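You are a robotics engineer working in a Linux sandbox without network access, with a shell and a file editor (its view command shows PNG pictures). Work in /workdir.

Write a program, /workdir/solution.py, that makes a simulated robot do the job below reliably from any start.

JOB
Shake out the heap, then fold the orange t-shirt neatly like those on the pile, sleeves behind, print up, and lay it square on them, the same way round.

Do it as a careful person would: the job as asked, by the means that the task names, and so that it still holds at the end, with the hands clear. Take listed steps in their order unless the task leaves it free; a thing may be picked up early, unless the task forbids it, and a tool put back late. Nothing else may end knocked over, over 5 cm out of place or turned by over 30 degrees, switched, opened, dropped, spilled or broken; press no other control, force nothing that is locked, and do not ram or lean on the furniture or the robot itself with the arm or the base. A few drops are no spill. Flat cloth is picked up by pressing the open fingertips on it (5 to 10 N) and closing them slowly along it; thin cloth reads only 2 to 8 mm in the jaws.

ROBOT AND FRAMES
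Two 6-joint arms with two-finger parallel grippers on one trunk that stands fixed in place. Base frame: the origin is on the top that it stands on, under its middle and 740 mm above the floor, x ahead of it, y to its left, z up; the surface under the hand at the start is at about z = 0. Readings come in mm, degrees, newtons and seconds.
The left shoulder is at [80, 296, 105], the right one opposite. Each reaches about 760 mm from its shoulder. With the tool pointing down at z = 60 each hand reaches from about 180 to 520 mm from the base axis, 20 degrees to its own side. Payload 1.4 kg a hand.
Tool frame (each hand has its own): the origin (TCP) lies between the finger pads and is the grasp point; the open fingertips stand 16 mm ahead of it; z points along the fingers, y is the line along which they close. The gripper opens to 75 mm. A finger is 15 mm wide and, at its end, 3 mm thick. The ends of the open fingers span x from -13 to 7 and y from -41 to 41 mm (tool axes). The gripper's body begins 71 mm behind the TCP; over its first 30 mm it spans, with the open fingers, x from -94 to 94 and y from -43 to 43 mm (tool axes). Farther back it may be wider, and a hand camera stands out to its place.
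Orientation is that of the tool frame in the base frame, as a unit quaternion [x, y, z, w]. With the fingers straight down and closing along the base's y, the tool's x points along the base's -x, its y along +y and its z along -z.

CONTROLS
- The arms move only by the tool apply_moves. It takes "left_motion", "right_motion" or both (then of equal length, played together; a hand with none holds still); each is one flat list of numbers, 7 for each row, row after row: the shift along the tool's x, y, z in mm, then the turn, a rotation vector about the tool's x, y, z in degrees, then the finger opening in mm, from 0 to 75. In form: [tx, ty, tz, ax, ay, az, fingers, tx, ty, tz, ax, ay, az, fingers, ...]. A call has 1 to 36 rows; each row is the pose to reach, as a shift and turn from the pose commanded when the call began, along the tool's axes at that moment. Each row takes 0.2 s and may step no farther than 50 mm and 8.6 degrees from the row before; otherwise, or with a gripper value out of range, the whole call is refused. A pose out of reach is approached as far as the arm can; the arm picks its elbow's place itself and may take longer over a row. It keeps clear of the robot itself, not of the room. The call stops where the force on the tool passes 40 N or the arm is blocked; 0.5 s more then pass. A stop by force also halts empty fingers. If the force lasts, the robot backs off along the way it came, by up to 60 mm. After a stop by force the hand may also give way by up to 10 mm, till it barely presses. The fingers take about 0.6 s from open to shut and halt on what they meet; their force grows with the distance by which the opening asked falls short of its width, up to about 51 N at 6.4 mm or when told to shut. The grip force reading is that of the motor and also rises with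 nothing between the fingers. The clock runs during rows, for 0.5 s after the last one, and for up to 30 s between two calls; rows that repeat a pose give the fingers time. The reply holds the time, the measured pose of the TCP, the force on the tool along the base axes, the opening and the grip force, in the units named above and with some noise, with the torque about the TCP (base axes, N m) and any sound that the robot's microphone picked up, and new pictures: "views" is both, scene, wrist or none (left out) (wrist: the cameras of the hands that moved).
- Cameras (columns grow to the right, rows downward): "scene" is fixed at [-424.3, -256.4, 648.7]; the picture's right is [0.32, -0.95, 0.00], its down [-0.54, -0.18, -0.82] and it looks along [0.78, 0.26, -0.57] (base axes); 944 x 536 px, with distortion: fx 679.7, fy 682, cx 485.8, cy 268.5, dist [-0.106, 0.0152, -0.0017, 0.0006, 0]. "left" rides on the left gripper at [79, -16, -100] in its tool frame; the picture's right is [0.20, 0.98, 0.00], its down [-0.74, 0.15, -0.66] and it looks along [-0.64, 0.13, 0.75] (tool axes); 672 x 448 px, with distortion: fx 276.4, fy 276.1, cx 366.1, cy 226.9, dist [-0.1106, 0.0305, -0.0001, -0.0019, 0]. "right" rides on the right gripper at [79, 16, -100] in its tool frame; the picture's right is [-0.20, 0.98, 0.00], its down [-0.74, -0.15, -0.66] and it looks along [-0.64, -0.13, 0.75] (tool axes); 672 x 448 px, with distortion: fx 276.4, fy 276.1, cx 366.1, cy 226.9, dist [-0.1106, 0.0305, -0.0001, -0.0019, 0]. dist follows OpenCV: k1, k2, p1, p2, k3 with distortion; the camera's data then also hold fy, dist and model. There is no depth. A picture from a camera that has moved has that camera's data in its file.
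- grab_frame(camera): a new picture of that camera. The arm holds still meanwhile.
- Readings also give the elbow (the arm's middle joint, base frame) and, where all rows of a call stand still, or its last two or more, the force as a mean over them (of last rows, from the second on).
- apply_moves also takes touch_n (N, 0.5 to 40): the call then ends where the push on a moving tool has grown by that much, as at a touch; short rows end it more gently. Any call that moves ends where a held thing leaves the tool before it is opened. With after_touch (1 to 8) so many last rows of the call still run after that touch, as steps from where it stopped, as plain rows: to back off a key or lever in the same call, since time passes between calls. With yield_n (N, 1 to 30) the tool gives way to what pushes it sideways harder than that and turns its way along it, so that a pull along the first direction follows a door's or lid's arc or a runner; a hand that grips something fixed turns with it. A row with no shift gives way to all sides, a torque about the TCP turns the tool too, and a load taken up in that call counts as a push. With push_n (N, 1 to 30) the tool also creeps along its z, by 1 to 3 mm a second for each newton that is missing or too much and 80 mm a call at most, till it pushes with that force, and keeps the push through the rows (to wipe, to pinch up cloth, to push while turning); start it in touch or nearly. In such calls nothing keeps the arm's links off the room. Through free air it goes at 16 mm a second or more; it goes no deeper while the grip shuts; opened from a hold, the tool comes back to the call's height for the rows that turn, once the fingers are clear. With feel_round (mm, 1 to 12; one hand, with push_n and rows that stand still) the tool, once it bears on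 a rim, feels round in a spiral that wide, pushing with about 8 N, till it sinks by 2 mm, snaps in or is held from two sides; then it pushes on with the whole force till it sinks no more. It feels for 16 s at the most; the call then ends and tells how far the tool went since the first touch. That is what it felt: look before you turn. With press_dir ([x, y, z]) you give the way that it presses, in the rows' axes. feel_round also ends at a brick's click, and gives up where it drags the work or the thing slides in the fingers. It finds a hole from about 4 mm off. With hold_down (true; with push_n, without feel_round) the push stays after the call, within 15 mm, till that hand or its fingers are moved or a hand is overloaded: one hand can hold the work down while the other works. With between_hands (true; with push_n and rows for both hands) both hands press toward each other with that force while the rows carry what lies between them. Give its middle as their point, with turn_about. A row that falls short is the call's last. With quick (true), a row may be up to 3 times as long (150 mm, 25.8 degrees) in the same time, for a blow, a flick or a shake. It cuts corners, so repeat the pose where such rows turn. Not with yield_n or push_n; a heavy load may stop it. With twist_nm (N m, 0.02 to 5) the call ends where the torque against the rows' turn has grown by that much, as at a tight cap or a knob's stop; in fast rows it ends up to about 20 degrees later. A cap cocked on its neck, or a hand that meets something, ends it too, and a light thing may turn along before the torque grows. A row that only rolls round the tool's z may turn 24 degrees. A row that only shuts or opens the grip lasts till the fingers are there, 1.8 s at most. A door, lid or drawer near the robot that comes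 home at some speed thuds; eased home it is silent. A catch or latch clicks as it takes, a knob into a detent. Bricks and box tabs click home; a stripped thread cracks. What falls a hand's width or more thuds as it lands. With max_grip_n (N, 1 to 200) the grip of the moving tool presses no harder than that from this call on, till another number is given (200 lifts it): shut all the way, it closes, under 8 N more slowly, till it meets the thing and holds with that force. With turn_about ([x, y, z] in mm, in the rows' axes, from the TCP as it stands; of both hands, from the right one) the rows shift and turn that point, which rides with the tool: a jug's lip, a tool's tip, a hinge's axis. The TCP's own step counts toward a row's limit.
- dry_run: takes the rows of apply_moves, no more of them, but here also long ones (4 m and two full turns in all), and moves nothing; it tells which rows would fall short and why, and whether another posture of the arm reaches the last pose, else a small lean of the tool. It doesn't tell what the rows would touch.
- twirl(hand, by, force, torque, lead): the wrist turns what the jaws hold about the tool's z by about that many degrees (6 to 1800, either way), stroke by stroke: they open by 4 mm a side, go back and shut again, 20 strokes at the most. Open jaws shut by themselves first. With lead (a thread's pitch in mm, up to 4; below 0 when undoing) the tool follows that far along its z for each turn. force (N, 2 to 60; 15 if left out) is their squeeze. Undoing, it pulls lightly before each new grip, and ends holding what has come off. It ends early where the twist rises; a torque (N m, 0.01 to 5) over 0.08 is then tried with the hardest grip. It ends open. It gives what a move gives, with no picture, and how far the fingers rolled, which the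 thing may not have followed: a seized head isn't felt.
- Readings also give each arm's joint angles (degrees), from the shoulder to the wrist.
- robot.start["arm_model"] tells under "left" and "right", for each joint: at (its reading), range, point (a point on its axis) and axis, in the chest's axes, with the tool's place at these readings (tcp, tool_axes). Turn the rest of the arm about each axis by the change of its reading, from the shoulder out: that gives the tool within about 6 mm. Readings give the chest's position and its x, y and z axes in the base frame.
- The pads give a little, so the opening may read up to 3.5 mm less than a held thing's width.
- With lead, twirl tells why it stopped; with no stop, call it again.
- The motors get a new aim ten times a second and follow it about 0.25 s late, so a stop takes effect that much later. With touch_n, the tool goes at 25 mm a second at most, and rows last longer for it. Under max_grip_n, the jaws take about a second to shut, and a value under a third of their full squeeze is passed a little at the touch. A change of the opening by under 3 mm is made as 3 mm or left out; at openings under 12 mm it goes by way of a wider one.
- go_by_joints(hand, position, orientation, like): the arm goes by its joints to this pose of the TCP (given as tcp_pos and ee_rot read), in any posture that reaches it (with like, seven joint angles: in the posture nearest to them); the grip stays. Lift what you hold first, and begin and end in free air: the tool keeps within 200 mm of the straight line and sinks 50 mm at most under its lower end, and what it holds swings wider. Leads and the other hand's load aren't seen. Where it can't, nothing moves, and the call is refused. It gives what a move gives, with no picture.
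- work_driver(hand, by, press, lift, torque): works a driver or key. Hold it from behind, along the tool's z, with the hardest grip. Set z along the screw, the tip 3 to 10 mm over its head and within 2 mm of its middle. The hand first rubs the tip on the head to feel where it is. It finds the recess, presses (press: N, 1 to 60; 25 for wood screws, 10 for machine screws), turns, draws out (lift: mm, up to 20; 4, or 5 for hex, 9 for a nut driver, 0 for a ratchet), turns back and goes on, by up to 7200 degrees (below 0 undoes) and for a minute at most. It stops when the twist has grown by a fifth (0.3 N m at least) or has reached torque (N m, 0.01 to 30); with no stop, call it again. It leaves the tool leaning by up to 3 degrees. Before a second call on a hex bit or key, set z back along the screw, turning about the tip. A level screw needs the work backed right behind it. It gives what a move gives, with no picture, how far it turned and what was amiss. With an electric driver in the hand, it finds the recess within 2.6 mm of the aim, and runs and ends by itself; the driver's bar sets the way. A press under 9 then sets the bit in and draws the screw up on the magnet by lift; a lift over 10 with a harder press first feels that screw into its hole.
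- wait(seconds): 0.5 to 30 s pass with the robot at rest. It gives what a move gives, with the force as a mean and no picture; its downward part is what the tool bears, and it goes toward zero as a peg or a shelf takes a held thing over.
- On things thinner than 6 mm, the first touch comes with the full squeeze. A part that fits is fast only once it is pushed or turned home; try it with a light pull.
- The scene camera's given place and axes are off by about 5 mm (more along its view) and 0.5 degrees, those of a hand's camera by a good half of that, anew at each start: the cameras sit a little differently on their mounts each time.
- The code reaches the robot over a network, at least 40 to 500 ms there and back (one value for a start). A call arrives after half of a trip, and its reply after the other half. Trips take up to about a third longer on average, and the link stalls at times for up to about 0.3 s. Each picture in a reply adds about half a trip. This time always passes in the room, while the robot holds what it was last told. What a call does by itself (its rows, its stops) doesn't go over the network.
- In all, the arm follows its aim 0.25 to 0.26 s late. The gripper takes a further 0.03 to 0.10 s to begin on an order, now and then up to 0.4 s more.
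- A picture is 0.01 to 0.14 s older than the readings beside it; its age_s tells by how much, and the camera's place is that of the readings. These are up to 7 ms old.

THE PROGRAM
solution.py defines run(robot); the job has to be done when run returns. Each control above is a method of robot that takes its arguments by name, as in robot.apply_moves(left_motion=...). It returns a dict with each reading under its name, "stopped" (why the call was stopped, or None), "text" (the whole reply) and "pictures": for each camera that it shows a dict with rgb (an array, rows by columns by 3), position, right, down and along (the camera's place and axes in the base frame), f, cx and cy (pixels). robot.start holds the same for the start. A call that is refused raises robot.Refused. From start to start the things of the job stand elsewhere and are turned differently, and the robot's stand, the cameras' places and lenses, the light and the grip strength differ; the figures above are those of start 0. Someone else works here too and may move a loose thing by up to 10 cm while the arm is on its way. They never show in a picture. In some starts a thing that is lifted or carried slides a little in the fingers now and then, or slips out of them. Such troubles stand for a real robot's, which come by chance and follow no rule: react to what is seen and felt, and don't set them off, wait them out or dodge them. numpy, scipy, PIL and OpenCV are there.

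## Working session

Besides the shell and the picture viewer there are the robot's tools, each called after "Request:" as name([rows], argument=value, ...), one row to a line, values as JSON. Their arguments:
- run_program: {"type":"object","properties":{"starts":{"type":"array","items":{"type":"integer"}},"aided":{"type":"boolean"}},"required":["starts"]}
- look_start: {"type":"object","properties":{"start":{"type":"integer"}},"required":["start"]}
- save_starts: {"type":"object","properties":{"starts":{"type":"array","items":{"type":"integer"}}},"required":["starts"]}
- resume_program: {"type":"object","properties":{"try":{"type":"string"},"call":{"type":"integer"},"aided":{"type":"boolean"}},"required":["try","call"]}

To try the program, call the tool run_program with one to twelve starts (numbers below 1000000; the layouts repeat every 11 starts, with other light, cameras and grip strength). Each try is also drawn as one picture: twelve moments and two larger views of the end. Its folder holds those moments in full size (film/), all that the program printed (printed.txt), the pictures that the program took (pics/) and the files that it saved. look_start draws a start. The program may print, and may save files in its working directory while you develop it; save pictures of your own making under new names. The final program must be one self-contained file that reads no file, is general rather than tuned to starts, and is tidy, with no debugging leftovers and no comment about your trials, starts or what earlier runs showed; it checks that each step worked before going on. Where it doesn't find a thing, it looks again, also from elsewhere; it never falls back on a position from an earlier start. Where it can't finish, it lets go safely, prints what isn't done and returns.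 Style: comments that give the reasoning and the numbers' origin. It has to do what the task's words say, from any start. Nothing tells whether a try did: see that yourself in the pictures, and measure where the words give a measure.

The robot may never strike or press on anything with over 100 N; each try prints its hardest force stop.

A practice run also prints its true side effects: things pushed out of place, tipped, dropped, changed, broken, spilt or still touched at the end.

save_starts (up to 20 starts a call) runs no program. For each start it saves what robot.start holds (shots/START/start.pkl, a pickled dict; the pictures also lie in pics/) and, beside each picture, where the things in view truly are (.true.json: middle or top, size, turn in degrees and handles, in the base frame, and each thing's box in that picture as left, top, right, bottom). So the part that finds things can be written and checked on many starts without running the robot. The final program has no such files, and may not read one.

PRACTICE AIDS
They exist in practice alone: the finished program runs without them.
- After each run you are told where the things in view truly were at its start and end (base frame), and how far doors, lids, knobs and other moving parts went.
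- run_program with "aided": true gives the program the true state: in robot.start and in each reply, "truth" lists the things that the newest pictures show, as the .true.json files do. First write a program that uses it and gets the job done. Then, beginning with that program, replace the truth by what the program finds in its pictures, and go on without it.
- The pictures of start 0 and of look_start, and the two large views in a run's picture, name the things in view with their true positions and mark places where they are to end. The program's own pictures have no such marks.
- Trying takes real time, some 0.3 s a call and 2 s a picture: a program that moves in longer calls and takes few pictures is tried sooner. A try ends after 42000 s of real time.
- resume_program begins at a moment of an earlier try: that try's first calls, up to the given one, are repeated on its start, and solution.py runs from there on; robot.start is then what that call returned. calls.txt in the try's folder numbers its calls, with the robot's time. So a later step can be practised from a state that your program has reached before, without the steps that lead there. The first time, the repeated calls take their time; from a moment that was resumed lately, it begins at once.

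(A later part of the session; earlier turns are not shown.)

```bash
cd /workdir; cat src/e_*.py src/f_*.py
```

```text
# ---------------------------------------------------------------- shaking out

# The shirt, measured lying flat (mm): its body's width, and from the collar's tips to the print's middle.
BODY, PRINT_DOWN = 280.0, 126.0


class Flat:
    """What is seen of the hem, and of the yoke at the other end if the shirt lies open."""

    def __init__(self, sight):
        self.sight = sight
        self.hem, self.down, self.width, self.hem_misfit = sight.hem(widths=(240, 305))
        self.open = self.face_up = False
        if self.hem_misfit > 4.6 or sight.area < 72000:
            return
        # Either shoulder may be tucked under. A flat yoke fits to 2 or 3 mm, a crumpled one to 4 or more.
        self.top, self.up, misfit = min((sight.yoke(-self.down, YOKE[side * YOKE[:, 1] <= 70]) for side in (1, -1)),
                                        key=lambda fit: fit[2])
        emblem, area = sight.emblem()
        # The whole print covers 4000 mm2; a pleat may hide much of it.
        self.face_up = area > 500 and np.linalg.norm(self.top - PRINT_DOWN * self.up - emblem) < 45
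        self.open = misfit < 3.7 and (self.top - self.hem) @ self.up > 270 and (self.face_up or area <= 500)
        log('  flat: yoke %.1f print %.0f up %s length %.0f' % (misfit, area, self.face_up, (self.top - self.hem) @ self.up))

    def at_shoulder(self, across):
        """A place to pinch on the shoulder, so far to the left of the collar's middle."""
        start = self.top - 100 * self.up + across * left_of(self.up)
        return self.sight.border(start, self.up) - 20 * self.up

    def at_hem(self, across):
        """A place to pinch on the hem, so far to the same side.

        It is measured from the nearer side edge; but an edge along the wall was held, and may be folded."""
        left = -left_of(self.down)
        side = -np.sign(left[0]) if abs(left[0]) > 0.7 else np.sign(across)
        aside = np.clip(side * (self.width - BODY) / 2 + across, 12 - self.width / 2, self.width / 2 - 12)
        return self.sight.border(self.hem - 45 * self.down + aside * left, self.down) - 18 * self.down


class Spreader(Hands):
    """Gets from a heap to a shirt that lies flat and print up."""

    bite = 17.0         # how far from the outline a corner is pinched

    def best_grasps(self, grasps, turning=0.0):
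        """The grasps, with either hand turned a little where it can't otherwise get there."""
        found = []
        for turns in sorted(itertools.product((0, 35, -35), repeat=len(grasps)), key=np.count_nonzero):
            tried = {h: (spot, closing + t) for (h, (spot, closing)), t in zip(grasps.items(), turns)}
            found.append((self.pinch_postures(tried, turning)[1] + 50 * np.count_nonzero(turns), tried))
            if found[-1][0] < 150:
                break
        return min(found, key=lambda f: f[0])

    def within_reach(self, spot):
        """The nearest place that is clear of the mast and of the wall."""
        return np.array([np.clip(spot[0], 100, self.room.far - 42), spot[1]])

    def corner_grasp(self, sight, corner):
        way = sight.inward(corner)
        return self.within_reach(corner + self.bite * way), heading(way) + 90

    def pair(self, grasps):
        return dict(zip(HANDS, sorted(grasps, key=lambda g: -g[0][1])))

    def shake_by_one(self, sight, point):
        """Hangs the shirt from the outline's point nearest to this one that a hand can take, and trails it out."""
        for corner in [point] + sorted(sight.outline[::12], key=lambda p: np.linalg.norm(p - point)):
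            for h in sorted(HANDS, key=lambda h: -SIDE[h] * (corner[1] - self.middle)):
                cost, grasp = self.best_grasps({h: self.corner_grasp(sight, corner)})
                if cost < 200 and sight.grid.read(sight.depth, grasp[h][0][None]) > 4:
                    show(sight, 'trail', [grasp[h][0]], spy=self.robot)
                    self.pinch(grasp, hover=90)
                    self.trail(h)
                    return h
        raise Trouble("no hand can get at the shirt")

    def spread_by(self, sight, corners):
        """Draws the shirt taut between two corners and lays it down with the rest trailing toward the wall."""
        grasps = self.best_grasps(self.pair([self.corner_grasp(sight, c) for c in corners]))[1]
        show(sight, 'spread', [g[0] for g in grasps.values()], spy=self.robot)
        self.pinch(grasps)
        line = Line(self)
        line.hang(290, 370, 445)
        log('span', line.span)
        x, far = np.interp(line.span, [260, 440], [135, 185]), self.room.far - 50       # a long line has to clear the arms' feet
        line.lay([(far, 370), (far, 300), (x + 10, 90), (x, 14)])

    def lay_lengthwise(self, sight, grasps):
        """Hangs the shirt by one end and lays it away from the robot.

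        It is longer than the table is deep, so a pleat below the print takes up the rest."""
        grasps = self.best_grasps(self.pair(grasps))[1]
        show(sight, 'hem', [g[0] for g in grasps.values()], spy=self.robot)
        self.pinch(grasps, opening=36)
        line, length = Line(self), 365.0
        line.hang(280, length + 35, BODY + 5)
        log('span', line.span)
        self.shake(HANDS, 1)
        near, far = 122.0, self.room.far - 62
        back = (length - 5 - (far - near)) / 2          # the pleat is three layers thick
        turn_at = near + 0.6 * length
        line.lay([(near, length), (near + 60, length - 60), (turn_at, 0.4 * length),
                  (turn_at - back, 0.4 * length - back), (far, 10)])

    def lay_crosswise(self, flat, at_shoulder, at_hem):
        """Hangs the shirt by a line along it, so far from its middle, and lays it down turned over.

        It is laid away from the robot with its collar to the right, and what lay beyond the line ends on top."""
        closing, turning = heading(flat.up) + 90, wrap(-90 - heading(flat.up))
        grasps = {"left": (self.within_reach(flat.at_hem(-at_hem)), closing),
                  "right": (self.within_reach(flat.at_shoulder(-at_shoulder)), closing)}
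        cost, grasps = self.best_grasps(grasps, turning)
        show(flat.sight, 'side%d' % at_shoulder, [g[0] for g in grasps.values()], [flat.top + YOKE @ [flat.up, left_of(flat.up)]], spy=self.robot); log('cost', cost)
        self.pinch(grasps, opening=34 if at_shoulder < 110 else 28, turning=turning)
        line, depth = Line(self), BODY / 2 + at_shoulder
        line.hang(260, depth + 110, 362)
        log('span', line.span)
        self.shake(HANDS, 1, 60)
        # The lower sleeve hangs 80 mm below the body. It touches first, and has to trail from then on.
        far = self.room.far - 61
        line.lay([(95, depth + 86), (180, depth - 20), (far, 10)], -28)

    def trailing_corners(self, sight, spread):
        """Two corners to go on with, and whether they look like the ends of a hem.

        They are those on the wall's side. Where only one trails after a spread, or a sleeve does,
        the other is that end of the spread line which is farther from it."""
        x, y = sight.outline.T
        ends = [sight.corner(side * y - 1000 * (x > x.min() + 110)) for side in (1, -1)]
        start = max(x.max() - 130, max(ends[0][0], ends[1][0]) + 35 if spread else 0)
        if x.max() < start + 25:
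            return None, False
        corners = [sight.corner(sight.outline @ unit([1.2, side]) - 1000 * (x < start)) for side in (1, -1)]
        gap = np.linalg.norm(corners[0] - corners[1])
        # A trailing sleeve leaves a notch at the armpit; the hem's end has none.
        trailing = sight.outline[x > start].astype(np.float32)
        notch = max(cv2.pointPolygonTest(cv2.convexHull(trailing), tuple(map(float, p)), True) for p in trailing)
        log('  notch %.0f gap %.0f' % (notch, gap), 100 * sight.fill(corners))
        if 235 < gap < 310 and notch < 17 and abs(corners[0][0] - corners[1][0]) < 95:
            return corners, True
        if np.ptp(x) > 255 and gap > 150:
            return corners, False
        tip = max(corners, key=lambda corner: corner[0])
        return [tip, max(ends, key=lambda end: np.linalg.norm(end - tip))], False

    def shake_out(self, sight, rounds=24):
        """Hanging from any point, a shirt's lowest point is a corner; held by two corners it shows others.

        That leads from corner to corner to the hem, by which the whole shirt can be laid flat."""
        done, tail = [], None           # the steps since the shirt last hung from one hand, and the side it trailed to
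        for _ in range(rounds):
            flat, ends, last = Flat(sight), sight.ends(), done[-1] if done else None
            length = np.linalg.norm(ends[0] - ends[1])
            corners, hem_like = self.trailing_corners(sight, last == "spread") if last in ("spread", "lengthwise", "crosswise") else (None, False)
            log('  after', last, 'hem %.1f W %.0f area %.0f ends %.0f' % (flat.hem_misfit, flat.width, sight.area, length), hem_like)
            if flat.open and flat.face_up:
                return flat
            fresh = done[-2:] != ["lengthwise"] * 2 and done.count("lengthwise") < 4
            if time.time() - T0 > LIMIT:
                break
            try:
                if flat.open and done.count("crosswise") < 3:
                    self.lay_crosswise(flat, 128, 128)
                    done.append("crosswise")
                elif flat.hem_misfit < (3.6 if last in (None, "trail") else 4.6) and sight.area > 50000 and fresh:
                    self.lay_lengthwise(sight, [(self.within_reach(flat.at_hem(a)), heading(flat.down)) for a in (118, -118)])
                    done.append("lengthwise")
                elif hem_like and fresh:
                    self.lay_lengthwise(sight, [self.corner_grasp(sight, c) for c in corners])
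                    done.append("lengthwise")
                elif corners and done.count("spread") < 5 or last == "trail" and length > (385 if len(done) == 1 else 340):
                    self.spread_by(sight, corners or ends)
                    done.append("spread")
                else:
                    merit = SIDE[tail] * sight.outline[:, 1] if last == "trail" else np.linalg.norm(sight.outline - sight.centre, axis=1)
                    tail = OTHER[self.shake_by_one(sight, sight.corner(merit))]
                    done = done + ["trail"] if last == "trail" else ["trail"]
                self.bite = Spreader.bite
            except Missed:
                log('MISSED')
                self.bite += 9
                if self.bite > 40:
                    done, self.bite = [], Spreader.bite
            except Trouble as trouble:
                log('TROUBLE', trouble)
                tail = self.put_down()
                done = ["trail"] if tail else []
            sight = self.survey()
        raise Trouble("the shirt could not be laid flat")

    def put_down(self):
        """Lays down whatever the hands still hold. Returns the side to which it trails from one hand, if it does."""
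        self.anchor()
        holding = [h for h in HANDS if self.arms[h].grip == 0 and self.holds(h)]
        idle = [h for h in HANDS if h not in holding]
        if idle:
            self.move({**{h: self.raised(h, max(self.arms[h].tip()[2], 80)) for h in idle}, "grip": 30.0})
        if len(holding) == 1:
            self.move({idle[0]: PARKED, "grip": OPEN})
            try:
                self.trail(holding[0])
                return idle[0]
            except Trouble:
                self.anchor()
        if holding:
            self.move({h: self.natural(h, (240, self.middle + SIDE[h] * 130), 40) for h in holding})
            self.release(holding)
        return None


# ---------------------------------------------------------------- the pile

PILE_TOP = 41.0             # two folded shirts, from the parallax of their top
TURN_RADIUS = 260.0         # two fingertips 80 mm apart steer a pile this wide down to a radius of about 130 mm


def along_arcs(pose, side, length, bend):
    """Where pushes take a pose (x, y, heading): `side` is their course from its heading, `bend` their turn."""
    chord = length * np.sinc(bend / 360.0)
    course = np.radians(pose[..., 2] + side + bend / 2)
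    return np.stack([pose[..., 0] + chord * np.cos(course), pose[..., 1] + chord * np.sin(course), pose[..., 2] + bend], -1)


class Pusher(Spreader):
    """Finds the pile, and slides it over the table with the open fingertips against its lowest shirt."""

    def inspect(self, spot, z, colour):
        """A close look from above at a folded shirt, from more sides where a part of its outline is hidden."""
        pictures = []
        for offset in ((40, 0), (-50, 30), (0, -60)):
            h = "left" if spot[1] > 0 else "right"
            pictures.append(self.look_at(h, xyz(spot, z), 340, offset))
            grid = Grid((spot[0] - 260, spot[0] + 260), (spot[1] - 260, spot[1] + 260), 2.0)
            sight = Sight(pictures, self.room, z, grid, colour)
            if len(pictures) > 1 and len(sight.unseen) < 25:
                break
            spot = sight.centre
        self.anchor()
        return sight

    def find_pile(self, guess, up=None):
        """The pile's top; where it is not at the guessed place, the whole table is searched."""
        places = np.linspace(self.room.right + 220, self.room.left - 220, 4)
        for spot in ([] if guess is None else [guess]) + [np.array([220.0, y]) for y in places]:
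            try:
                sight = self.inspect(spot, PILE_TOP - 5, blueness)
                if np.linalg.norm(sight.centre - spot) > 70:
                    sight = self.inspect(sight.centre, PILE_TOP - 5, blueness)
            except Trouble:
                self.anchor()
                continue
            box = Box(sight, up)
            show(sight, 'pile', [box.centre + 80 * box.up], [box.corners()], spy=self.robot, grid=Grid((spot[0] - 200, spot[0] + 200), (spot[1] - 280, spot[1] + 280), 1.0), z=36)
            log('pile', box.centre, '%.0f' % heading(box.up), box.size, '%.2f' % box.fill, [(t['name'][7:11], t['centre'][:2], t['yaw'] + 90) for t in self.reply.get('truth', []) if 'folded' in t['name']])
            if box.fill > 0.85 and 140 < box.size.min() and box.size.max() < 240:
                return box
        raise Trouble("the pile is not to be seen")

    def pile_crowding(self, poses, half, keep_off):
        """By how much the pile, at its worst pose, comes too near the robot, the table's ends or these points."""
        up = direction(poses[:, 2]).T
        reach_x, reach_y = np.abs(up) @ half, np.abs(up) @ half[::-1]
        misses = [poses[:, 0] + reach_x + 12 - self.room.far, poses[:, 1] + reach_y - self.room.left,
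                  self.room.right - poses[:, 1] + reach_y, reach_x - poses[:, 0] - 60]
        feet = [[x, side * y] for x in (20, 100) for y in range(200, 401, 40) for side in (1, -1)]
        points = np.vstack([feet, [[115, 300], [115, -300], [55, 0], [40, 40], [40, -40]], keep_off])[:, None] - poses[:, :2]
        local = np.abs(np.stack([(points * up).sum(-1), (points * left_of(up)).sum(-1)], -1))
        return max(np.max(misses), (half + 6 - local).min(-1).max(), 0.0)

    def push_postures(self, pose, half, side, length, bend):
        """The hand and the postures for one push, from 16 mm short of the pile on, and their cost."""
        shares = np.linspace(0, 1, 2 + int(length / 60))
        poses = along_arcs(pose, side, shares * length, shares * bend)
        poses = np.vstack([along_arcs(pose, side, -16.0, 0.0), poses])
        behind, found = half[side // 90 % 2] + 7, []
        # The fingers lean toward the pile, so that only their tips touch it; their backs slope by 20 degrees.
        for h, (face, lean) in itertools.product(HANDS, ((180, -25), (0, 45))):
            tips = poses[:, :2] - behind * direction(poses[:, 2] + side).T
            outward = heading(tips[0] - self.arms[h].base)
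            roll = wrap(poses[0, 2] + side + face - outward)
            if abs(roll) > 135 or np.linalg.norm(tips - self.arms[h].base, axis=1).max() > 560:
                continue
            q, path, worst = {OTHER[h]: PARKED, h: np.array([-SIDE[h] * outward, 5, 115, 50, 90, np.clip(SIDE[h] * roll, -110, 110)])}, [], 0.0
            for tip, course in zip(tips, poses[:, 2] + side):
                axes = tool(course + face, lean)
                upright = tool(course + face, lean + (25 if lean < 0 else -25))

                def task(tcp, now):
                    # The tips lie level and square to the course; the lean may go, but only down to upright.
                    across = now[:, :, 1] @ np.array([xyz(direction(course), 0), [0, 0, 1]]).T
                    return np.hstack([reach(xyz(tip, 7), axes, (0, 0.15, 0))(tcp, now), 200 * across,
                                      np.maximum(turn_between(upright, now)[:, 1:2] * np.sign(lean), 0)])

                q, cost = self.solve({h: task}, q)
                path, worst = path + [q], max(worst, cost)
            found.append((worst, h, path))
        return min(found, key=lambda f: f[0], default=(np.inf, None, None))

    def plan_push(self, pose, half, goal, slack, keep_off):
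        """The first of the best two pushes that take the pile to the goal; `slack` weighs x, y and heading."""
        moves = np.array([(side, length, share * min(np.degrees(length / TURN_RADIUS), 32)) for side in range(0, 360, 90)
                          for length in range(10, 440, 10) for share in np.linspace(-1, 1, 7)])
        effort = 0.6 + moves[:, 1] / 400 + (moves[:, 2] / 30) ** 2
        firsts = along_arcs(pose, *moves.T)
        shares = np.linspace(0, 1, 9)

        def crowding(start, move):
            poses = along_arcs(start, move[0], shares * move[1], shares * move[2])
            # The pushing hand's body stands 94 mm back from its fingertips and 43 mm to each side.
            ahead = direction(poses[:, 2] + move[0])
            body = poses[:, 0] - (half[int(move[0]) // 90 % 2] + 117) * ahead[0] + 43 * np.abs(ahead[1])
            return max(self.pile_crowding(poses, half, keep_off), body.max() + 10 - self.room.far)

        allowed = self.pile_crowding(pose[None], half, keep_off) + 1
        free = [i for i in range(len(moves)) if crowding(pose, moves[i]) <= allowed]
        ends = np.concatenate([firsts[free, None], along_arcs(firsts[free, None], *moves.T)], 1)
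        costs = (((ends - goal) / slack) ** 2).sum(-1) + effort[free, None] + np.r_[0, effort]
        tried = {}

        def postures(start, move):
            key = (move[0], *np.round(np.r_[start, move[1:]] / [25, 25, 8, 30, 8]))         # near pushes fare alike
            if key not in tried:
                tried[key] = self.push_postures(start, half, int(move[0]), *move[1:])[0]
            return tried[key] < 120

        for i, j in zip(*np.unravel_index(np.argsort(costs, axis=None)[:20000], costs.shape)):
            first, second = moves[free[i]], moves[j - 1] if j else None
            if second is not None and crowding(firsts[free[i]], second) > allowed or len(tried) > 90:
                continue
            if postures(pose, first) and (second is None or postures(firsts[free[i]], second)):
                log('  push plan', first, second, '%.1f' % costs[i, j], len(tried))
                return first
        raise Trouble("no hand can slide the pile to its place")

    def slide(self, pose, half, goal, slack, locate, keep_off=np.zeros((0, 2))):
        """Slides the pile to the goal, push by push; locate(expected pose) looks where it has got to."""
        for _ in range(8):
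            goal = np.array([*goal[:2], pose[2] + wrap(goal[2] - pose[2])])
            if np.linalg.norm((pose - goal) / slack) < 1.5:
                return pose
            side, length, bend = self.plan_push(pose, half, goal, slack, keep_off)
            cost, h, path = self.push_postures(pose, half, int(side), length, bend)
            log('  push', h, '%.0f' % cost, 'expect', along_arcs(pose, side, length, bend))
            self.travel(self.postures({h: self.raised(h, 110, path[0][h])}, path[0]), OPEN)
            self.go({h: path[0][h], "straight": True, "pace": 0.6}, {h: path[0][h], "rows": 2})
            self.go(*[{h: q[h], "straight": True, "pace": 0.35} for q in path[1:]])
            hanging(self, self.robot, 'push')
            back = self.arms[h].tip()[:2] - 22 * direction(pose[2] + side + bend)
            self.go(*[{h: (xyz(back, z), self.arms[h].orientation()), "pace": 0.6} for z in (12, 110)])
            pose = locate(along_arcs(pose, side, length, bend))
        raise Trouble("the pile could not be slid to its place")
```

```bash
cd /workdir; cat src/g_*.py dev/harness.py dev/base.py dev/e16.py dev/mk.sh
```

```text
# ---------------------------------------------------------------- folding

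LOOP = 14.0         # the cloth is springy: a fold is a loop, which takes up this much more than a crease


class Strip:
    """The shirt lying crosswise, back up and collar to the right, with its far side folded in."""

    def __init__(self, sight):
        self.sight, y = sight, sight.outline[:, 1]
        edge = np.array([sight.border(np.array([sight.centre[0], t]), direction(0)) for t in np.linspace(y.min() + 70, y.max() - 30, 12)])
        slope, offset = np.polyfit(edge[:, 1], edge[:, 0], 1)
        self.up = -unit([slope, 1.0])
        self.inward = -left_of(self.up)
        self.top, _, self.misfit = sight.yoke(self.up, YOKE[np.abs(YOKE[:, 1]) <= 70])
        self.half = (self.top - [offset, 0]) @ self.inward
        self.origin = self.top - self.half * self.inward
        self.length = (self.top - sight.border(self.top - 200 * self.up, -self.up)) @ self.up
        self.widths = np.array([self.width(down) for down in (60, 100, 140, 200, 280, self.length - 30)])
        log('strip half %.0f length %.0f misfit %.1f head %.0f' % (self.half, self.length, self.misfit, heading(self.up)), np.round(self.widths), self.origin)

    def at(self, down, across):
        """The place so far down from the collar's tips, and so far in from the far edge."""
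        return self.origin - down * self.up + across * self.inward

    def across(self, point):
        return (point - self.origin) @ self.inward

    def width(self, down):
        return self.across(self.sight.border(self.at(down, 40), self.inward))


class Folder(Pusher):
    """Folds the flat shirt and lays it on the pile."""

    def fold_near_side(self, strip):
        """Takes the near sleeve's tip and the hem's corner over a line that mirrors the far edge."""
        sight, up, inward = strip.sight, strip.up, strip.inward
        width = np.clip(2 * strip.half, 166, 178)
        lines = {"right": width, "left": width - 12}
        tip = sight.outline[(strip.across(sight.outline) - 1000 * ((sight.outline - strip.top) @ up < -220)).argmax()]
        side = sight.border(strip.at(strip.length - 40, width), inward)
        corner = sight.border(side - 13 * inward, -up) + 13 * up
        way = sight.inward(tip)
        cost, grasps = self.best_grasps({"left": (corner, heading(inward)), "right": (self.within_reach(tip + 15 * way), heading(way))})
        log('cost', cost, 'sleeve tip', strip.across(tip))
        show(sight, 'fold1', [g[0] for g in grasps.values()] + [strip.top], [[strip.at(0, 0), strip.at(strip.length, 0), strip.at(strip.length, width - 12), strip.at(0, width)]], spy=self.robot)
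        self.pinch(grasps, opening=30)
        start = {h: self.arms[h].tip()[:2] for h in HANDS}
        travel = {h: 2 * (strip.across(start[h]) - lines[h]) - 24 for h in HANDS}
        axes = {h: tool(self.yaw(h)) for h in HANDS}
        log('travel', travel)

        def pose(h, share):
            gone, left = share * travel[h], (1 - share) * travel[h]
            z = min(0.4 * travel[h] + 18, 24 + 0.95 * gone, 18 + left)
            return xyz(start[h] - gone * inward, z), turn(35 * share * np.cross([0, 0, 1], xyz(-inward, 0))) @ axes[h]

        self.go(*[{h: pose(h, share) for h in HANDS} for share in (0.05, 0.2, 0.35, 0.5, 0.65, 0.8, 0.92, 1)], pace=0.55)
        self.check_hold(HANDS)
        self.release(HANDS, 28, -8 * inward, 60)

    def fold_in_half(self, strip, loft=85.0, down=44.0, inset=15.0, opening=38.0, brush=30.0):
        """Takes both shoulders over to the hem, which brings the print to the top."""
        up = strip.up
        edges = {"right": 0.0, "left": np.median(strip.widths[:3])}
        middle = (strip.widths[-1] + strip.widths[3]) / 4
        anchors = {h: strip.at(down, edges[h] - SIDE[h] * inset) for h in HANDS}
        span = np.linalg.norm(anchors["left"] - anchors["right"])
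        ends = {h: strip.at(strip.length + 52 - down, middle + SIDE[h] * span / 2) for h in HANDS}
        found = []
        for slants in ((15, 15), (15, 35), (30, 30), (20, 45), (45, 45), (45, 20)):
            outs = {h: direction(heading(up) - SIDE[h] * slant) for h, slant in zip(HANDS, slants)}
            path = [{h: (xyz(anchors[h] + gap / 2 * outs[h], 0), tilted(outs[h], 6), (1.5, 0.2, 0.4)) for h in HANDS} for gap in (opening, 0)]
            for share, z, pitch, firm in ((0.04, 30, 0, 0.4), (0.25, loft, 0, 0.3), (0.5, loft, 0, 0.3), (0.78, loft, -10, 0.3), (1, 24, -15, 0.5)):
                path.append({h: (xyz(anchors[h] + share * (ends[h] - anchors[h]), z),
                                 turn(pitch * np.cross([0, 0, 1], xyz(up, 0))) @ tilted(outs[h], 0), (firm, 0.2, 0.4)) for h in HANDS})
            found.append((*self.plan(path), outs))
            log('  half', slants, '%.0f' % found[-1][0])
            if found[-1][0] < 200:
                break
        cost, postures, outs = min(found, key=lambda f: f[0])
        show(strip.sight, 'strip', list(anchors.values()) + [anchors[h] + opening * outs[h] for h in HANDS] + list(ends.values()), spy=self.robot)
        if cost > 900:
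            raise Trouble("the hands can't get at the shoulders")
        q = postures[0]
        self.approach(HANDS, q, 60, opening)
        self.go({**{h: self.raised(h, 18, q[h]) for h in HANDS}, "pace": 0.6}, {**{h: self.raised(h, -2, q[h]) for h in HANDS}, "rows": 2})
        level = {h: self.arms[h].tip(self.joints(h))[2] for h in HANDS}
        log('level', level)
        self.shut(HANDS, lambda share, more: {h: (xyz(anchors[h] + (1 - share) * opening / 2 * outs[h], level[h] - 7 - 2 * share - more),
                                                  self.arms[h].orientation(q[h])) for h in HANDS}, opening)
        self.check_hold(HANDS)
        steps = [{**q, "straight": True, "pace": 0.55} for q in postures[2:]]
        self.go(*steps[:3]); shots(self, 'mid', ('scene', 'left', 'right'))
        self.go(*steps[3:]); shots(self, 'down', ('scene', 'left', 'right'))
        self.check_hold(HANDS)
        poses = {h: (self.arms[h].tip(), self.arms[h].orientation()) for h in HANDS}
        self.go(*[{**{h: (tip + xyz(-ahead * up, rise), axes) for h, (tip, axes) in poses.items()}, "grip": 24.0, "rows": 3}
                  for ahead, rise in ((0, 5), (brush, 10), (brush + 5, 70))])

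    def swing_round(self, sight, packet, goal):
        """Tows the packet by the middle of its fold to the goal; it swings round behind the hand like a trailer."""
        h, up = "right", packet.up
        edge = sight.border(packet.centre, -up)
        hitch, course, path = edge + 16 * up, heading(up), []
        # A square that is dragged by its edge pivots about a point 140 mm behind the grip.
        for step in np.tile((goal - hitch) / 6, (6, 1)):
            axle = hitch + 140 * direction(course)
            hitch = hitch + step
            course += wrap(heading(axle - hitch) - course)
            path.append({h: (xyz(hitch, 14), tilted(-direction(course), 40), (0.4, 0.4, 0.6))})
        show(sight, 'tow', [edge, goal], [packet.corners()], spy=self.robot, z=14); log('course', course)
        postures = self.scoop({h: (edge, up)}, path, bite=16, opening=58)
        self.check_hold([h])
        self.follow([h], postures, 0.45)
        self.check_hold([h])
        self.withdraw([h])

    def carry(self, sight, packet, pile, floor=0.0, down=62.0, pitch=40.0):
        """Lifts the packet by both sides just below the shoulders, and lays it on the pile with its fold first."""
        up, tilt, bite = packet.up, 40.0, 20.0
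        middle = packet.centre + (packet.size[0] / 2 - down) * up
        edges = {h: (sight.border(middle, SIDE[h] * left_of(up)), -SIDE[h] * left_of(up)) for h in HANDS}
        span = np.linalg.norm(edges["left"][0] - edges["right"][0]) - 2 * bite
        start, hang = (edges["left"][0] + edges["right"][0]) / 2, packet.size[0] - down
        end = pile.centre + (packet.size[0] / 2 - down) * pile.up
        turning = wrap(heading(pile.up) - heading(up))

        def pose(centre, z, share_turned, share_pitched):
            way = direction(heading(up) + share_turned * turning)
            nod = turn(share_pitched * pitch * np.cross(xyz(way, 0), [0, 0, 1]))
            return {h: (xyz(centre + SIDE[h] * span / 2 * left_of(way), z), nod @ tilted(SIDE[h] * left_of(way), tilt), (0.3, 0.3, 0.3))
                    for h in HANDS}

        high, lifted, over = PILE_TOP + hang + 30, start - 0.75 * hang * up, end - (hang + 5) * pile.up
        path = [pose(start - 0.08 * hang * up, floor + 0.3 * hang, 0, 0.3), pose(start - 0.35 * hang * up, floor + 0.7 * hang, 0, 0.7),
                pose(lifted, high, 0, 1), pose((lifted + over) / 2, high, 0.5, 1), pose(over, high, 1, 1),
                pose(over + 10 * pile.up, high - 35, 1, 1), pose(end - 0.38 * hang * pile.up, PILE_TOP + 0.65 * hang, 1, 0.6),
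                pose(end - 0.1 * hang * pile.up, PILE_TOP + 0.3 * hang, 1, 0.25), pose(end, PILE_TOP + 8, 1, 0)]
        show(sight, 'carry', [e[0] for e in edges.values()], [packet.corners(), pile.corners()], spy=self.robot, z=14)
        postures = self.scoop(edges, path, tilt, bite, floor=floor); shots(self, 'grip', ('scene', 'left', 'right'))
        self.check_hold(HANDS)
        self.follow(HANDS, postures[:5] + postures[4:5] * 2, 0.5); shots(self, 'over', ('scene', 'left', 'right'))
        self.check_hold(HANDS)
        self.follow(HANDS, postures[5:], 0.4); shots(self, 'down', ('scene', 'left', 'right'))
        self.withdraw(HANDS)


# ================================================================ development harness
import os, pickle, time, traceback, re
START = int(re.search(r'start(\d+)', os.getcwd()).group(1)) if re.search(r'start(\d+)', os.getcwd()) else -1
T0 = time.time()
np.set_printoptions(suppress=True, linewidth=170, precision=1)
def log(*a):
    with open('log.txt', 'a') as f: print(*a, file=f)
class Spy:
    def __init__(s, robot): s.r, s.start, s.Refused, s.n, s.truth = robot, robot.start, robot.Refused, 0, None
    def __getattr__(s, name):
        def call(**kw):
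            r = getattr(s.r, name)(**kw); s.n += 1
            if name != 'grab_frame':
                rows = max([len(kw.get(h + '_motion', ())) // 7 for h in HANDS])
                log('#%d %s %d rows t=%.1f wall=%.0f %s' % (s.n, name[:5], rows, r.get('time', -1), time.time() - T0, r.get('stopped') or ''),
                    *['| %s %s F%s o%.1f g%.0f' % (h[0], np.round(r[h + '_tcp_pos']), np.round(r[h + '_ft_force']), r[h + '_opening'], r[h + '_grip_force']) for h in HANDS if h + '_motion' in kw],
                    *[k for k in r if ' hand ' in k or 'sound' in k or 'heard' in k])
            for t in (r.get("truth") or [] if name == "grab_frame" else []):
                if 'orange' in t['name']:
                    s.truth = t
                    log('#%d   truth' % s.n, {k: t[k] for k in t if k in ('own_corners', 'neck', 'lies_open', 'top_z', 'size', 'yaw')})
            return r
        return call
def mosaic(sight, z=3):
    pts = sight.grid.at(z); acc = 0; ws = 1e-6
    for p in sight.pictures:
        w = (p.sample(p.free, pts) > 0) * (p.place[2] / np.linalg.norm(pts - p.place, axis=-1)) ** 12
        acc = acc + w[..., None] * p.sample(p.rgb, pts); ws = ws + w
    return np.ascontiguousarray((acc / ws[..., None]).astype(np.uint8)[..., ::-1])
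COUNT = [0]
def show(sight, tag, marks=(), lines=(), spy=None, grid=None, z=3):
    COUNT[0] += 1
    big = Sight.__new__(Sight); big.grid = grid or Grid((0, 470), (-330, 330), 1.0); big.pictures = sight.pictures
    im = mosaic(big, z); px = lambda p: tuple(int(round(v)) for v in big.grid.to_cell(np.asarray(p)[:2])[::-1])
    for p in sight.outline[::4]: cv2.circle(im, px(p), 0, (0, 255, 0))
    for m in marks: cv2.circle(im, px(m), 5, (255, 0, 0), 2)
    for l in lines: cv2.polylines(im, [np.array([px(p) for p in l])], True, (255, 255, 0), 1)
    if spy and spy.truth and 'own_corners' in spy.truth:
        for n, c in zip(('h', 'h', 's', 's', 'n'), spy.truth['own_corners'] + [spy.truth['neck']]):
            cv2.putText(im, n, np.add(px(c), (-4, 4)), 0, .5, (255, 255, 255), 1)
    cv2.imwrite('v%02d_%s.jpg' % (COUNT[0], tag), im)
    with open('v%02d.pkl' % COUNT[0], 'wb') as f:
        pickle.dump([dict(p.__dict__, rgb=cv2.imencode('.png', p.rgb)[1], free=cv2.imencode('.png', p.free)[1]) for p in sight.pictures], f)
    log('  view', COUNT[0], tag, 'call', spy.n if spy else '', 'area %.0f unseen %d' % (sight.area, len(sight.unseen)))
def save_state(w):
    with open('/workdir/dev/state/%d.pkl' % START, 'wb') as f:
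        pickle.dump((w.room.__dict__, {h: {k: v for k, v in w.arms[h].__dict__.items() if k != 'room'} for h in HANDS}, w.wood), f)
def resume(cls, spy):
    w = cls.__new__(cls); w.robot, w.reply, w.room = spy, spy.start, Room()
    room, arms, *more = pickle.load(open('/workdir/dev/state/%d.pkl' % START, 'rb')); w.room.__dict__.update(room); w.arms = {}; w.middle = 0.0
    w.wood = more[0] if more else {(p['hand'] or 'scene'): p['wood'] for p in pickle.load(open('/workdir/runs/017_start%d/calib.pkl' % START, 'rb'))}
    for h in HANDS:
        a = w.arms[h] = Arm.__new__(Arm); a.__dict__.update(arms[h]); a.room = w.room
    w.adrift = set(HANDS); w.anchor()
    for h in HANDS:
        w.arms[h].grip = OPEN if w.reply[h + '_opening'] > 15 else 0.0
    return w
def run(robot):
    try: experiment(Spy(robot))
    except Exception:
        log(traceback.format_exc()); print(traceback.format_exc().splitlines()[-1][-120:])
LIMIT = 1e9
def shots(w, tag, cams=('scene',)):
    for c in cams: cv2.imwrite('h%02d_%s_%s.jpg' % (COUNT[0], tag, c[0]), w.grab(c)['rgb'][..., ::-1])
def packet_view(w, up, tag='packet', z=14):
    s = w.survey(z); box = Box(s, up); log('packet', box.centre, heading(box.up), box.size, box.fill); show(s, tag, [], [box.corners()], spy=w.robot, z=z); shots(w, tag)
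    return s, box
def pose_of(box): return np.r_[box.centre, heading(box.up)]
def on_pile(w, pile, tag='end'):
    s = w.inspect(pile.centre, 56, redness); box = Box(s, pile.up); x, y = pile.centre
    log('stack', box.size, '%.2f' % box.fill, 'off', (box.centre - pile.centre) @ np.array([pile.up, left_of(pile.up)]).T, 'turn %.0f' % wrap(heading(box.up) - heading(pile.up)), [(t['name'][7:11], t['centre'], t.get('yaw')) for t in w.reply.get('truth', [])])
    show(s, tag, [], [box.corners(), pile.corners()], spy=w.robot, grid=Grid((x - 200, x + 200), (y - 280, y + 280), 1.0), z=56); shots(w, tag)
    return s, box
def hanging(w, spy, tag):
    cv2.imwrite('h%02d_%s.jpg' % (COUNT[0], tag), w.grab('scene')['rgb'][..., ::-1])
def begin(spy):
    w = Pusher(spy)
    pics = [w.picture(c, spy.start['pictures'][c]) for c in ('left', 'right', 'scene')]
    for q in ([22, -8, 92, 84, 90, -60], [-5, -14, 102, 64, 90, 50], SURVEY):
        w.go({h: np.array(q, float) for h in HANDS}, {'hold': HANDS, 'rows': 2})
        pics += [w.picture(h) for h in HANDS]
    pics.append(w.picture('scene'))
    for c in ('left', 'right', 'scene'):
        own = [p for p in pics if (p.hand or 'scene') == c]; w.wood[c] = wood_colour(own)
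        for p in own: p.wood = w.wood[c]
    n = calibrate(pics, w.arms); measure_room(pics, w.room)
    log('calib', n, w.room.far, w.room.left, w.room.right, w.wood)
    save_state(w); w.calib = pics
    with open('calib.pkl', 'wb') as f: pickle.dump([dict(p.__dict__, rgb=cv2.imencode('.png', p.rgb)[1], free=cv2.imencode('.png', p.free)[1]) for p in pics], f)
    return w, Sight(pics[-3:-1], w.room, 10)
def again(w, z, fn):
    for k in range(3):
        try: return fn(w.survey(z))
        except Missed: log('MISSED')
    raise Trouble('missed thrice')
def experiment(spy):
    w = resume(Folder, spy)
    pile = [w.find_pile(np.array([200., -500]))]
    def locate(pose):
        pile[0] = w.find_pile(pose[:2], direction(pose[2])); return pose_of(pile[0])
    w.slide(pose_of(pile[0]), np.array([100., 90]), np.array([285., -190, 5]), np.array([18., 30, 15]), locate)
    s, packet = packet_view(w, direction(35))
    w.carry(s, packet, pile[0])
    on_pile(w, pile[0])
#!/bin/bash
# mk.sh experiment-file [extra src files]
cd /workdir
( echo 'import os; os.environ["OPENBLAS_NUM_THREADS"]="1"; os.environ["OMP_NUM_THREADS"]="1"'; cat src/[a-z]_*.py ${@:2} dev/harness.py $1 ) > solution.py; python3 -m py_compile solution.py && wc -l solution.py
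```

```bash
cd /workdir; ls runs | tr '\n' ' '; echo; cat dev/e13.py | head -90
```

```text
002_start12 003_start0 004_start0 004_start2 004_start5 004_start6 005_start0 005_start2 005_start3 005_start4 005_start5 005_start6 005_start7 005_start8 008_start0 008_start10 008_start11 008_start13 008_start15 008_start2 008_start3 008_start5 008_start6 008_start7 008_start8 008_start9 009_start0 009_start2 009_start3 009_start5 010_start0 010_start10 010_start11 010_start13 010_start15 010_start2 010_start3 010_start5 010_start6 010_start7 010_start8 010_start9 011_start0 011_start2 011_start3 011_start5 012_start0 012_start10 012_start11 012_start13 012_start15 012_start2 012_start3 012_start5 012_start6 012_start7 012_start8 012_start9 013_start0 013_start10 013_start11 013_start13 013_start15 013_start2 013_start3 013_start5 013_start6 013_start7 013_start8 013_start9 014_start5 015_start7 016_start0 016_start10 016_start11 016_start13 016_start15 016_start2 016_start3 016_start5 016_start6 016_start7 016_start8 016_start9 017_start0 017_start10 017_start11 017_start13 017_start15 017_start2 017_start3 017_start5 017_start6 017_start7 017_start8 017_start9 018_start0 018_start1 018_start10 018_start2 018_start26 018_start3 018_start4 018_start5 018_start6 018_start7 018_start8 018_start9 019_start5 020_start5 021_start5 022_start5 023_start5 024_start5 025_start5 
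LIMIT = 1e9
class Strip:
    """`at` counts down from the collar's tips and in from the far edge"""
    def __init__(self, sight, up):
        out = left_of(up) * np.sign(left_of(up)[0]); along = sight.outline @ up
        edge = np.array([sight.border(sight.centre + (t - sight.centre @ up) * up, out) for t in np.linspace(along.min() + 30, along.max() - 70, 12)])
        slope, offset = np.polyfit(edge @ up, edge @ out, 1)
        self.up = unit(up + slope * out); self.inward = -left_of(self.up) * np.sign(left_of(up)[0])
        self.top, way, self.misfit = sight.yoke(self.up, YOKE[np.abs(YOKE[:, 1]) <= 70])
        self.half = (self.top - offset * out) @ self.inward; self.origin = self.top - self.half * self.inward
        self.length = (self.top - sight.border(self.top - 200 * self.up, -self.up)) @ self.up
        self.widths = [(sight.border(self.at(t, 40), self.inward) - self.origin) @ self.inward for t in (60, 100, 140, 200, 280, self.length - 30)]
        log('strip half %.0f length %.0f misfit %.1f way %.0f' % (self.half, self.length, self.misfit, heading(way) - heading(self.up)), np.round(self.widths))
    def at(self, down, across): return self.origin - down * self.up + across * self.inward
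class Brace:
    def __init__(self, hands, closings=None):
        self.hands = hands
        left, right = (hands.arms[h].tip()[:2] for h in HANDS)
        self.centre, self.span, self.z = (left + right) / 2, np.linalg.norm(left - right), 0.0
        self.heading = 90 + wrap(heading(left - right) - 90)
        self.skew = {h: hands.yaw(h) - self.heading for h in HANDS}
        self.q = {h: hands.arms[h].q for h in HANDS}; self.worst = 0
    def to(self, centre, z, along=None, pace=.6, span=None):
        a, b = np.r_[self.centre, self.z, self.heading, self.span], np.r_[centre, z, self.heading if along is None else along, span or self.span]
        steps = []
        for x, y, z, along, span in np.linspace(a, b, 1 + int(np.ceil(max(np.linalg.norm((b - a)[:3]) / 85, abs(b - a)[3] / 24, .1))))[1:]:
            self.q, cost = self.hands.solve({h: reach(xyz([x, y] + SIDE[h] * span / 2 * direction(along), z), tool(along + self.skew[h]), (.4, .2, .3)) for h in HANDS}, self.q)
            steps.append({**self.q, 'straight': True, 'pace': pace}); self.worst = max(self.worst, cost)
            log('    ', np.round([x, y, z, along]), 'cost %.0f' % cost, *[(round(float(np.linalg.norm(self.hands.arms[h].tip(self.q[h]) - xyz([x, y] + SIDE[h] * span / 2 * direction(along), z))), 1), np.round(turn_between(tool(along + self.skew[h]), self.hands.arms[h].orientation(self.q[h])))) for h in HANDS])
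        self.centre, self.z, self.heading, self.span = b[:2], b[2], b[3], b[4]
        return steps
def shots(w, spy, tag):
    for c in ('scene', 'left', 'right'): cv2.imwrite('h%02d_%s_%s.jpg' % (COUNT[0], tag, c[0]), w.grab(c)['rgb'][..., ::-1])
def across_grasps(w, far, near, n, far_hand, near_turn=0):
    """n points from far to near"""
    gs = {far_hand: (far, heading(n)), OTHER[far_hand]: (near, heading(n) + near_turn)}
    return {h: gs[h] for h in HANDS}
def half_fold(w, s, spy, up, end_y, far_hand, D=205):
    st = Strip(s, up); u, n = st.up, st.inward
    mid = st.at(D, 80); far, near = s.border(mid, -n) + 12 * n, s.border(mid, n) - 12 * n
    gs = across_grasps(w, far, near, n, far_hand); log('cost', w.pinch_postures(gs)[1])
    show(s, 'strip', [far, near], spy=spy); w.pinch(gs, opening=40)
    b = Brace(w); along = 0 if far_hand == 'left' else 180; end = np.array([295., end_y]); up = np.array([0, np.sign(up[1])])
    w.go(*b.to(b.centre, 60, span=b.span + 4), *b.to((b.centre + end + 290 * up) / 2, 235, along), *b.to(end + 290 * up, 235)); w.check_hold(HANDS); shots(w, spy, 'hang')
    w.go(*b.to(end + 180 * up, 165, pace=.55)); shots(w, spy, 'touch')
    w.go(*b.to(end + 40 * up, 50, pace=.55), *b.to(end, 14, pace=.5)); w.check_hold(HANDS); w.release(HANDS, 30)
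def carry(w, s, spy, up, goal, goal_heading, top, near_turn=45):
    box = Box(s, up); u = box.up; n = left_of(u) * -np.sign(left_of(u)[0]); log('packet', box.centre, heading(u), box.size, box.fill)
    turning = wrap(goal_heading - heading(u)); far_hand = 'left' if turning > 0 else 'right'
    mid = box.centre + (box.size[0] / 2 - 48) * u; far, near = s.border(mid, -n) + 12 * n, s.border(mid, n) - 12 * n
    gs = across_grasps(w, far, near, n, far_hand, near_turn * np.sign(turning)); log('cost', w.pinch_postures(gs, turning)[1])
    show(s, 'packet', [far, near], [box.corners()], spy=spy, z=12); w.pinch(gs, opening=44, turning=turning)
    b = Brace(w); c = direction(goal_heading); end = goal + (box.size[0] / 2 - 48) * c; along = b.heading + turning; hang = box.size[0] - 48
    start = end - (hang + 5) * c
    w.go(*b.to(b.centre - 20 * u, 60, span=b.span + 4), *b.to(b.centre - 80 * u, hang + 25)); w.check_hold(HANDS); shots(w, spy, 'lift')
    w.go(*b.to((b.centre + start) / 2 + [30, 0], hang + top + 40, (b.heading + along) / 2), *b.to(start, hang + top + 25, along), {'hold': HANDS, 'rows': 2}); w.check_hold(HANDS); shots(w, spy, 'over')
    w.go(*b.to(start + 10 * c, hang + top - 5, pace=.4), *b.to(end - 15 * c, top + 40, pace=.5), *b.to(end, top + 16, pace=.4)); w.check_hold(HANDS); w.release(HANDS, 30)
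def experiment(spy):
    w = resume(Pusher, spy)
    half_fold(w, w.survey(8), spy, direction(90), -150, 'right')
    carry(w, w.survey(12), spy, direction(90), np.array([280., 60]), 0, 0)
    s = w.survey(12); box = Box(s, direction(0)); log('packet', box.centre, heading(box.up), box.size, box.fill); show(s, 'end', [], [box.corners()], spy=spy, z=12); shots(w, spy, 'end')
```

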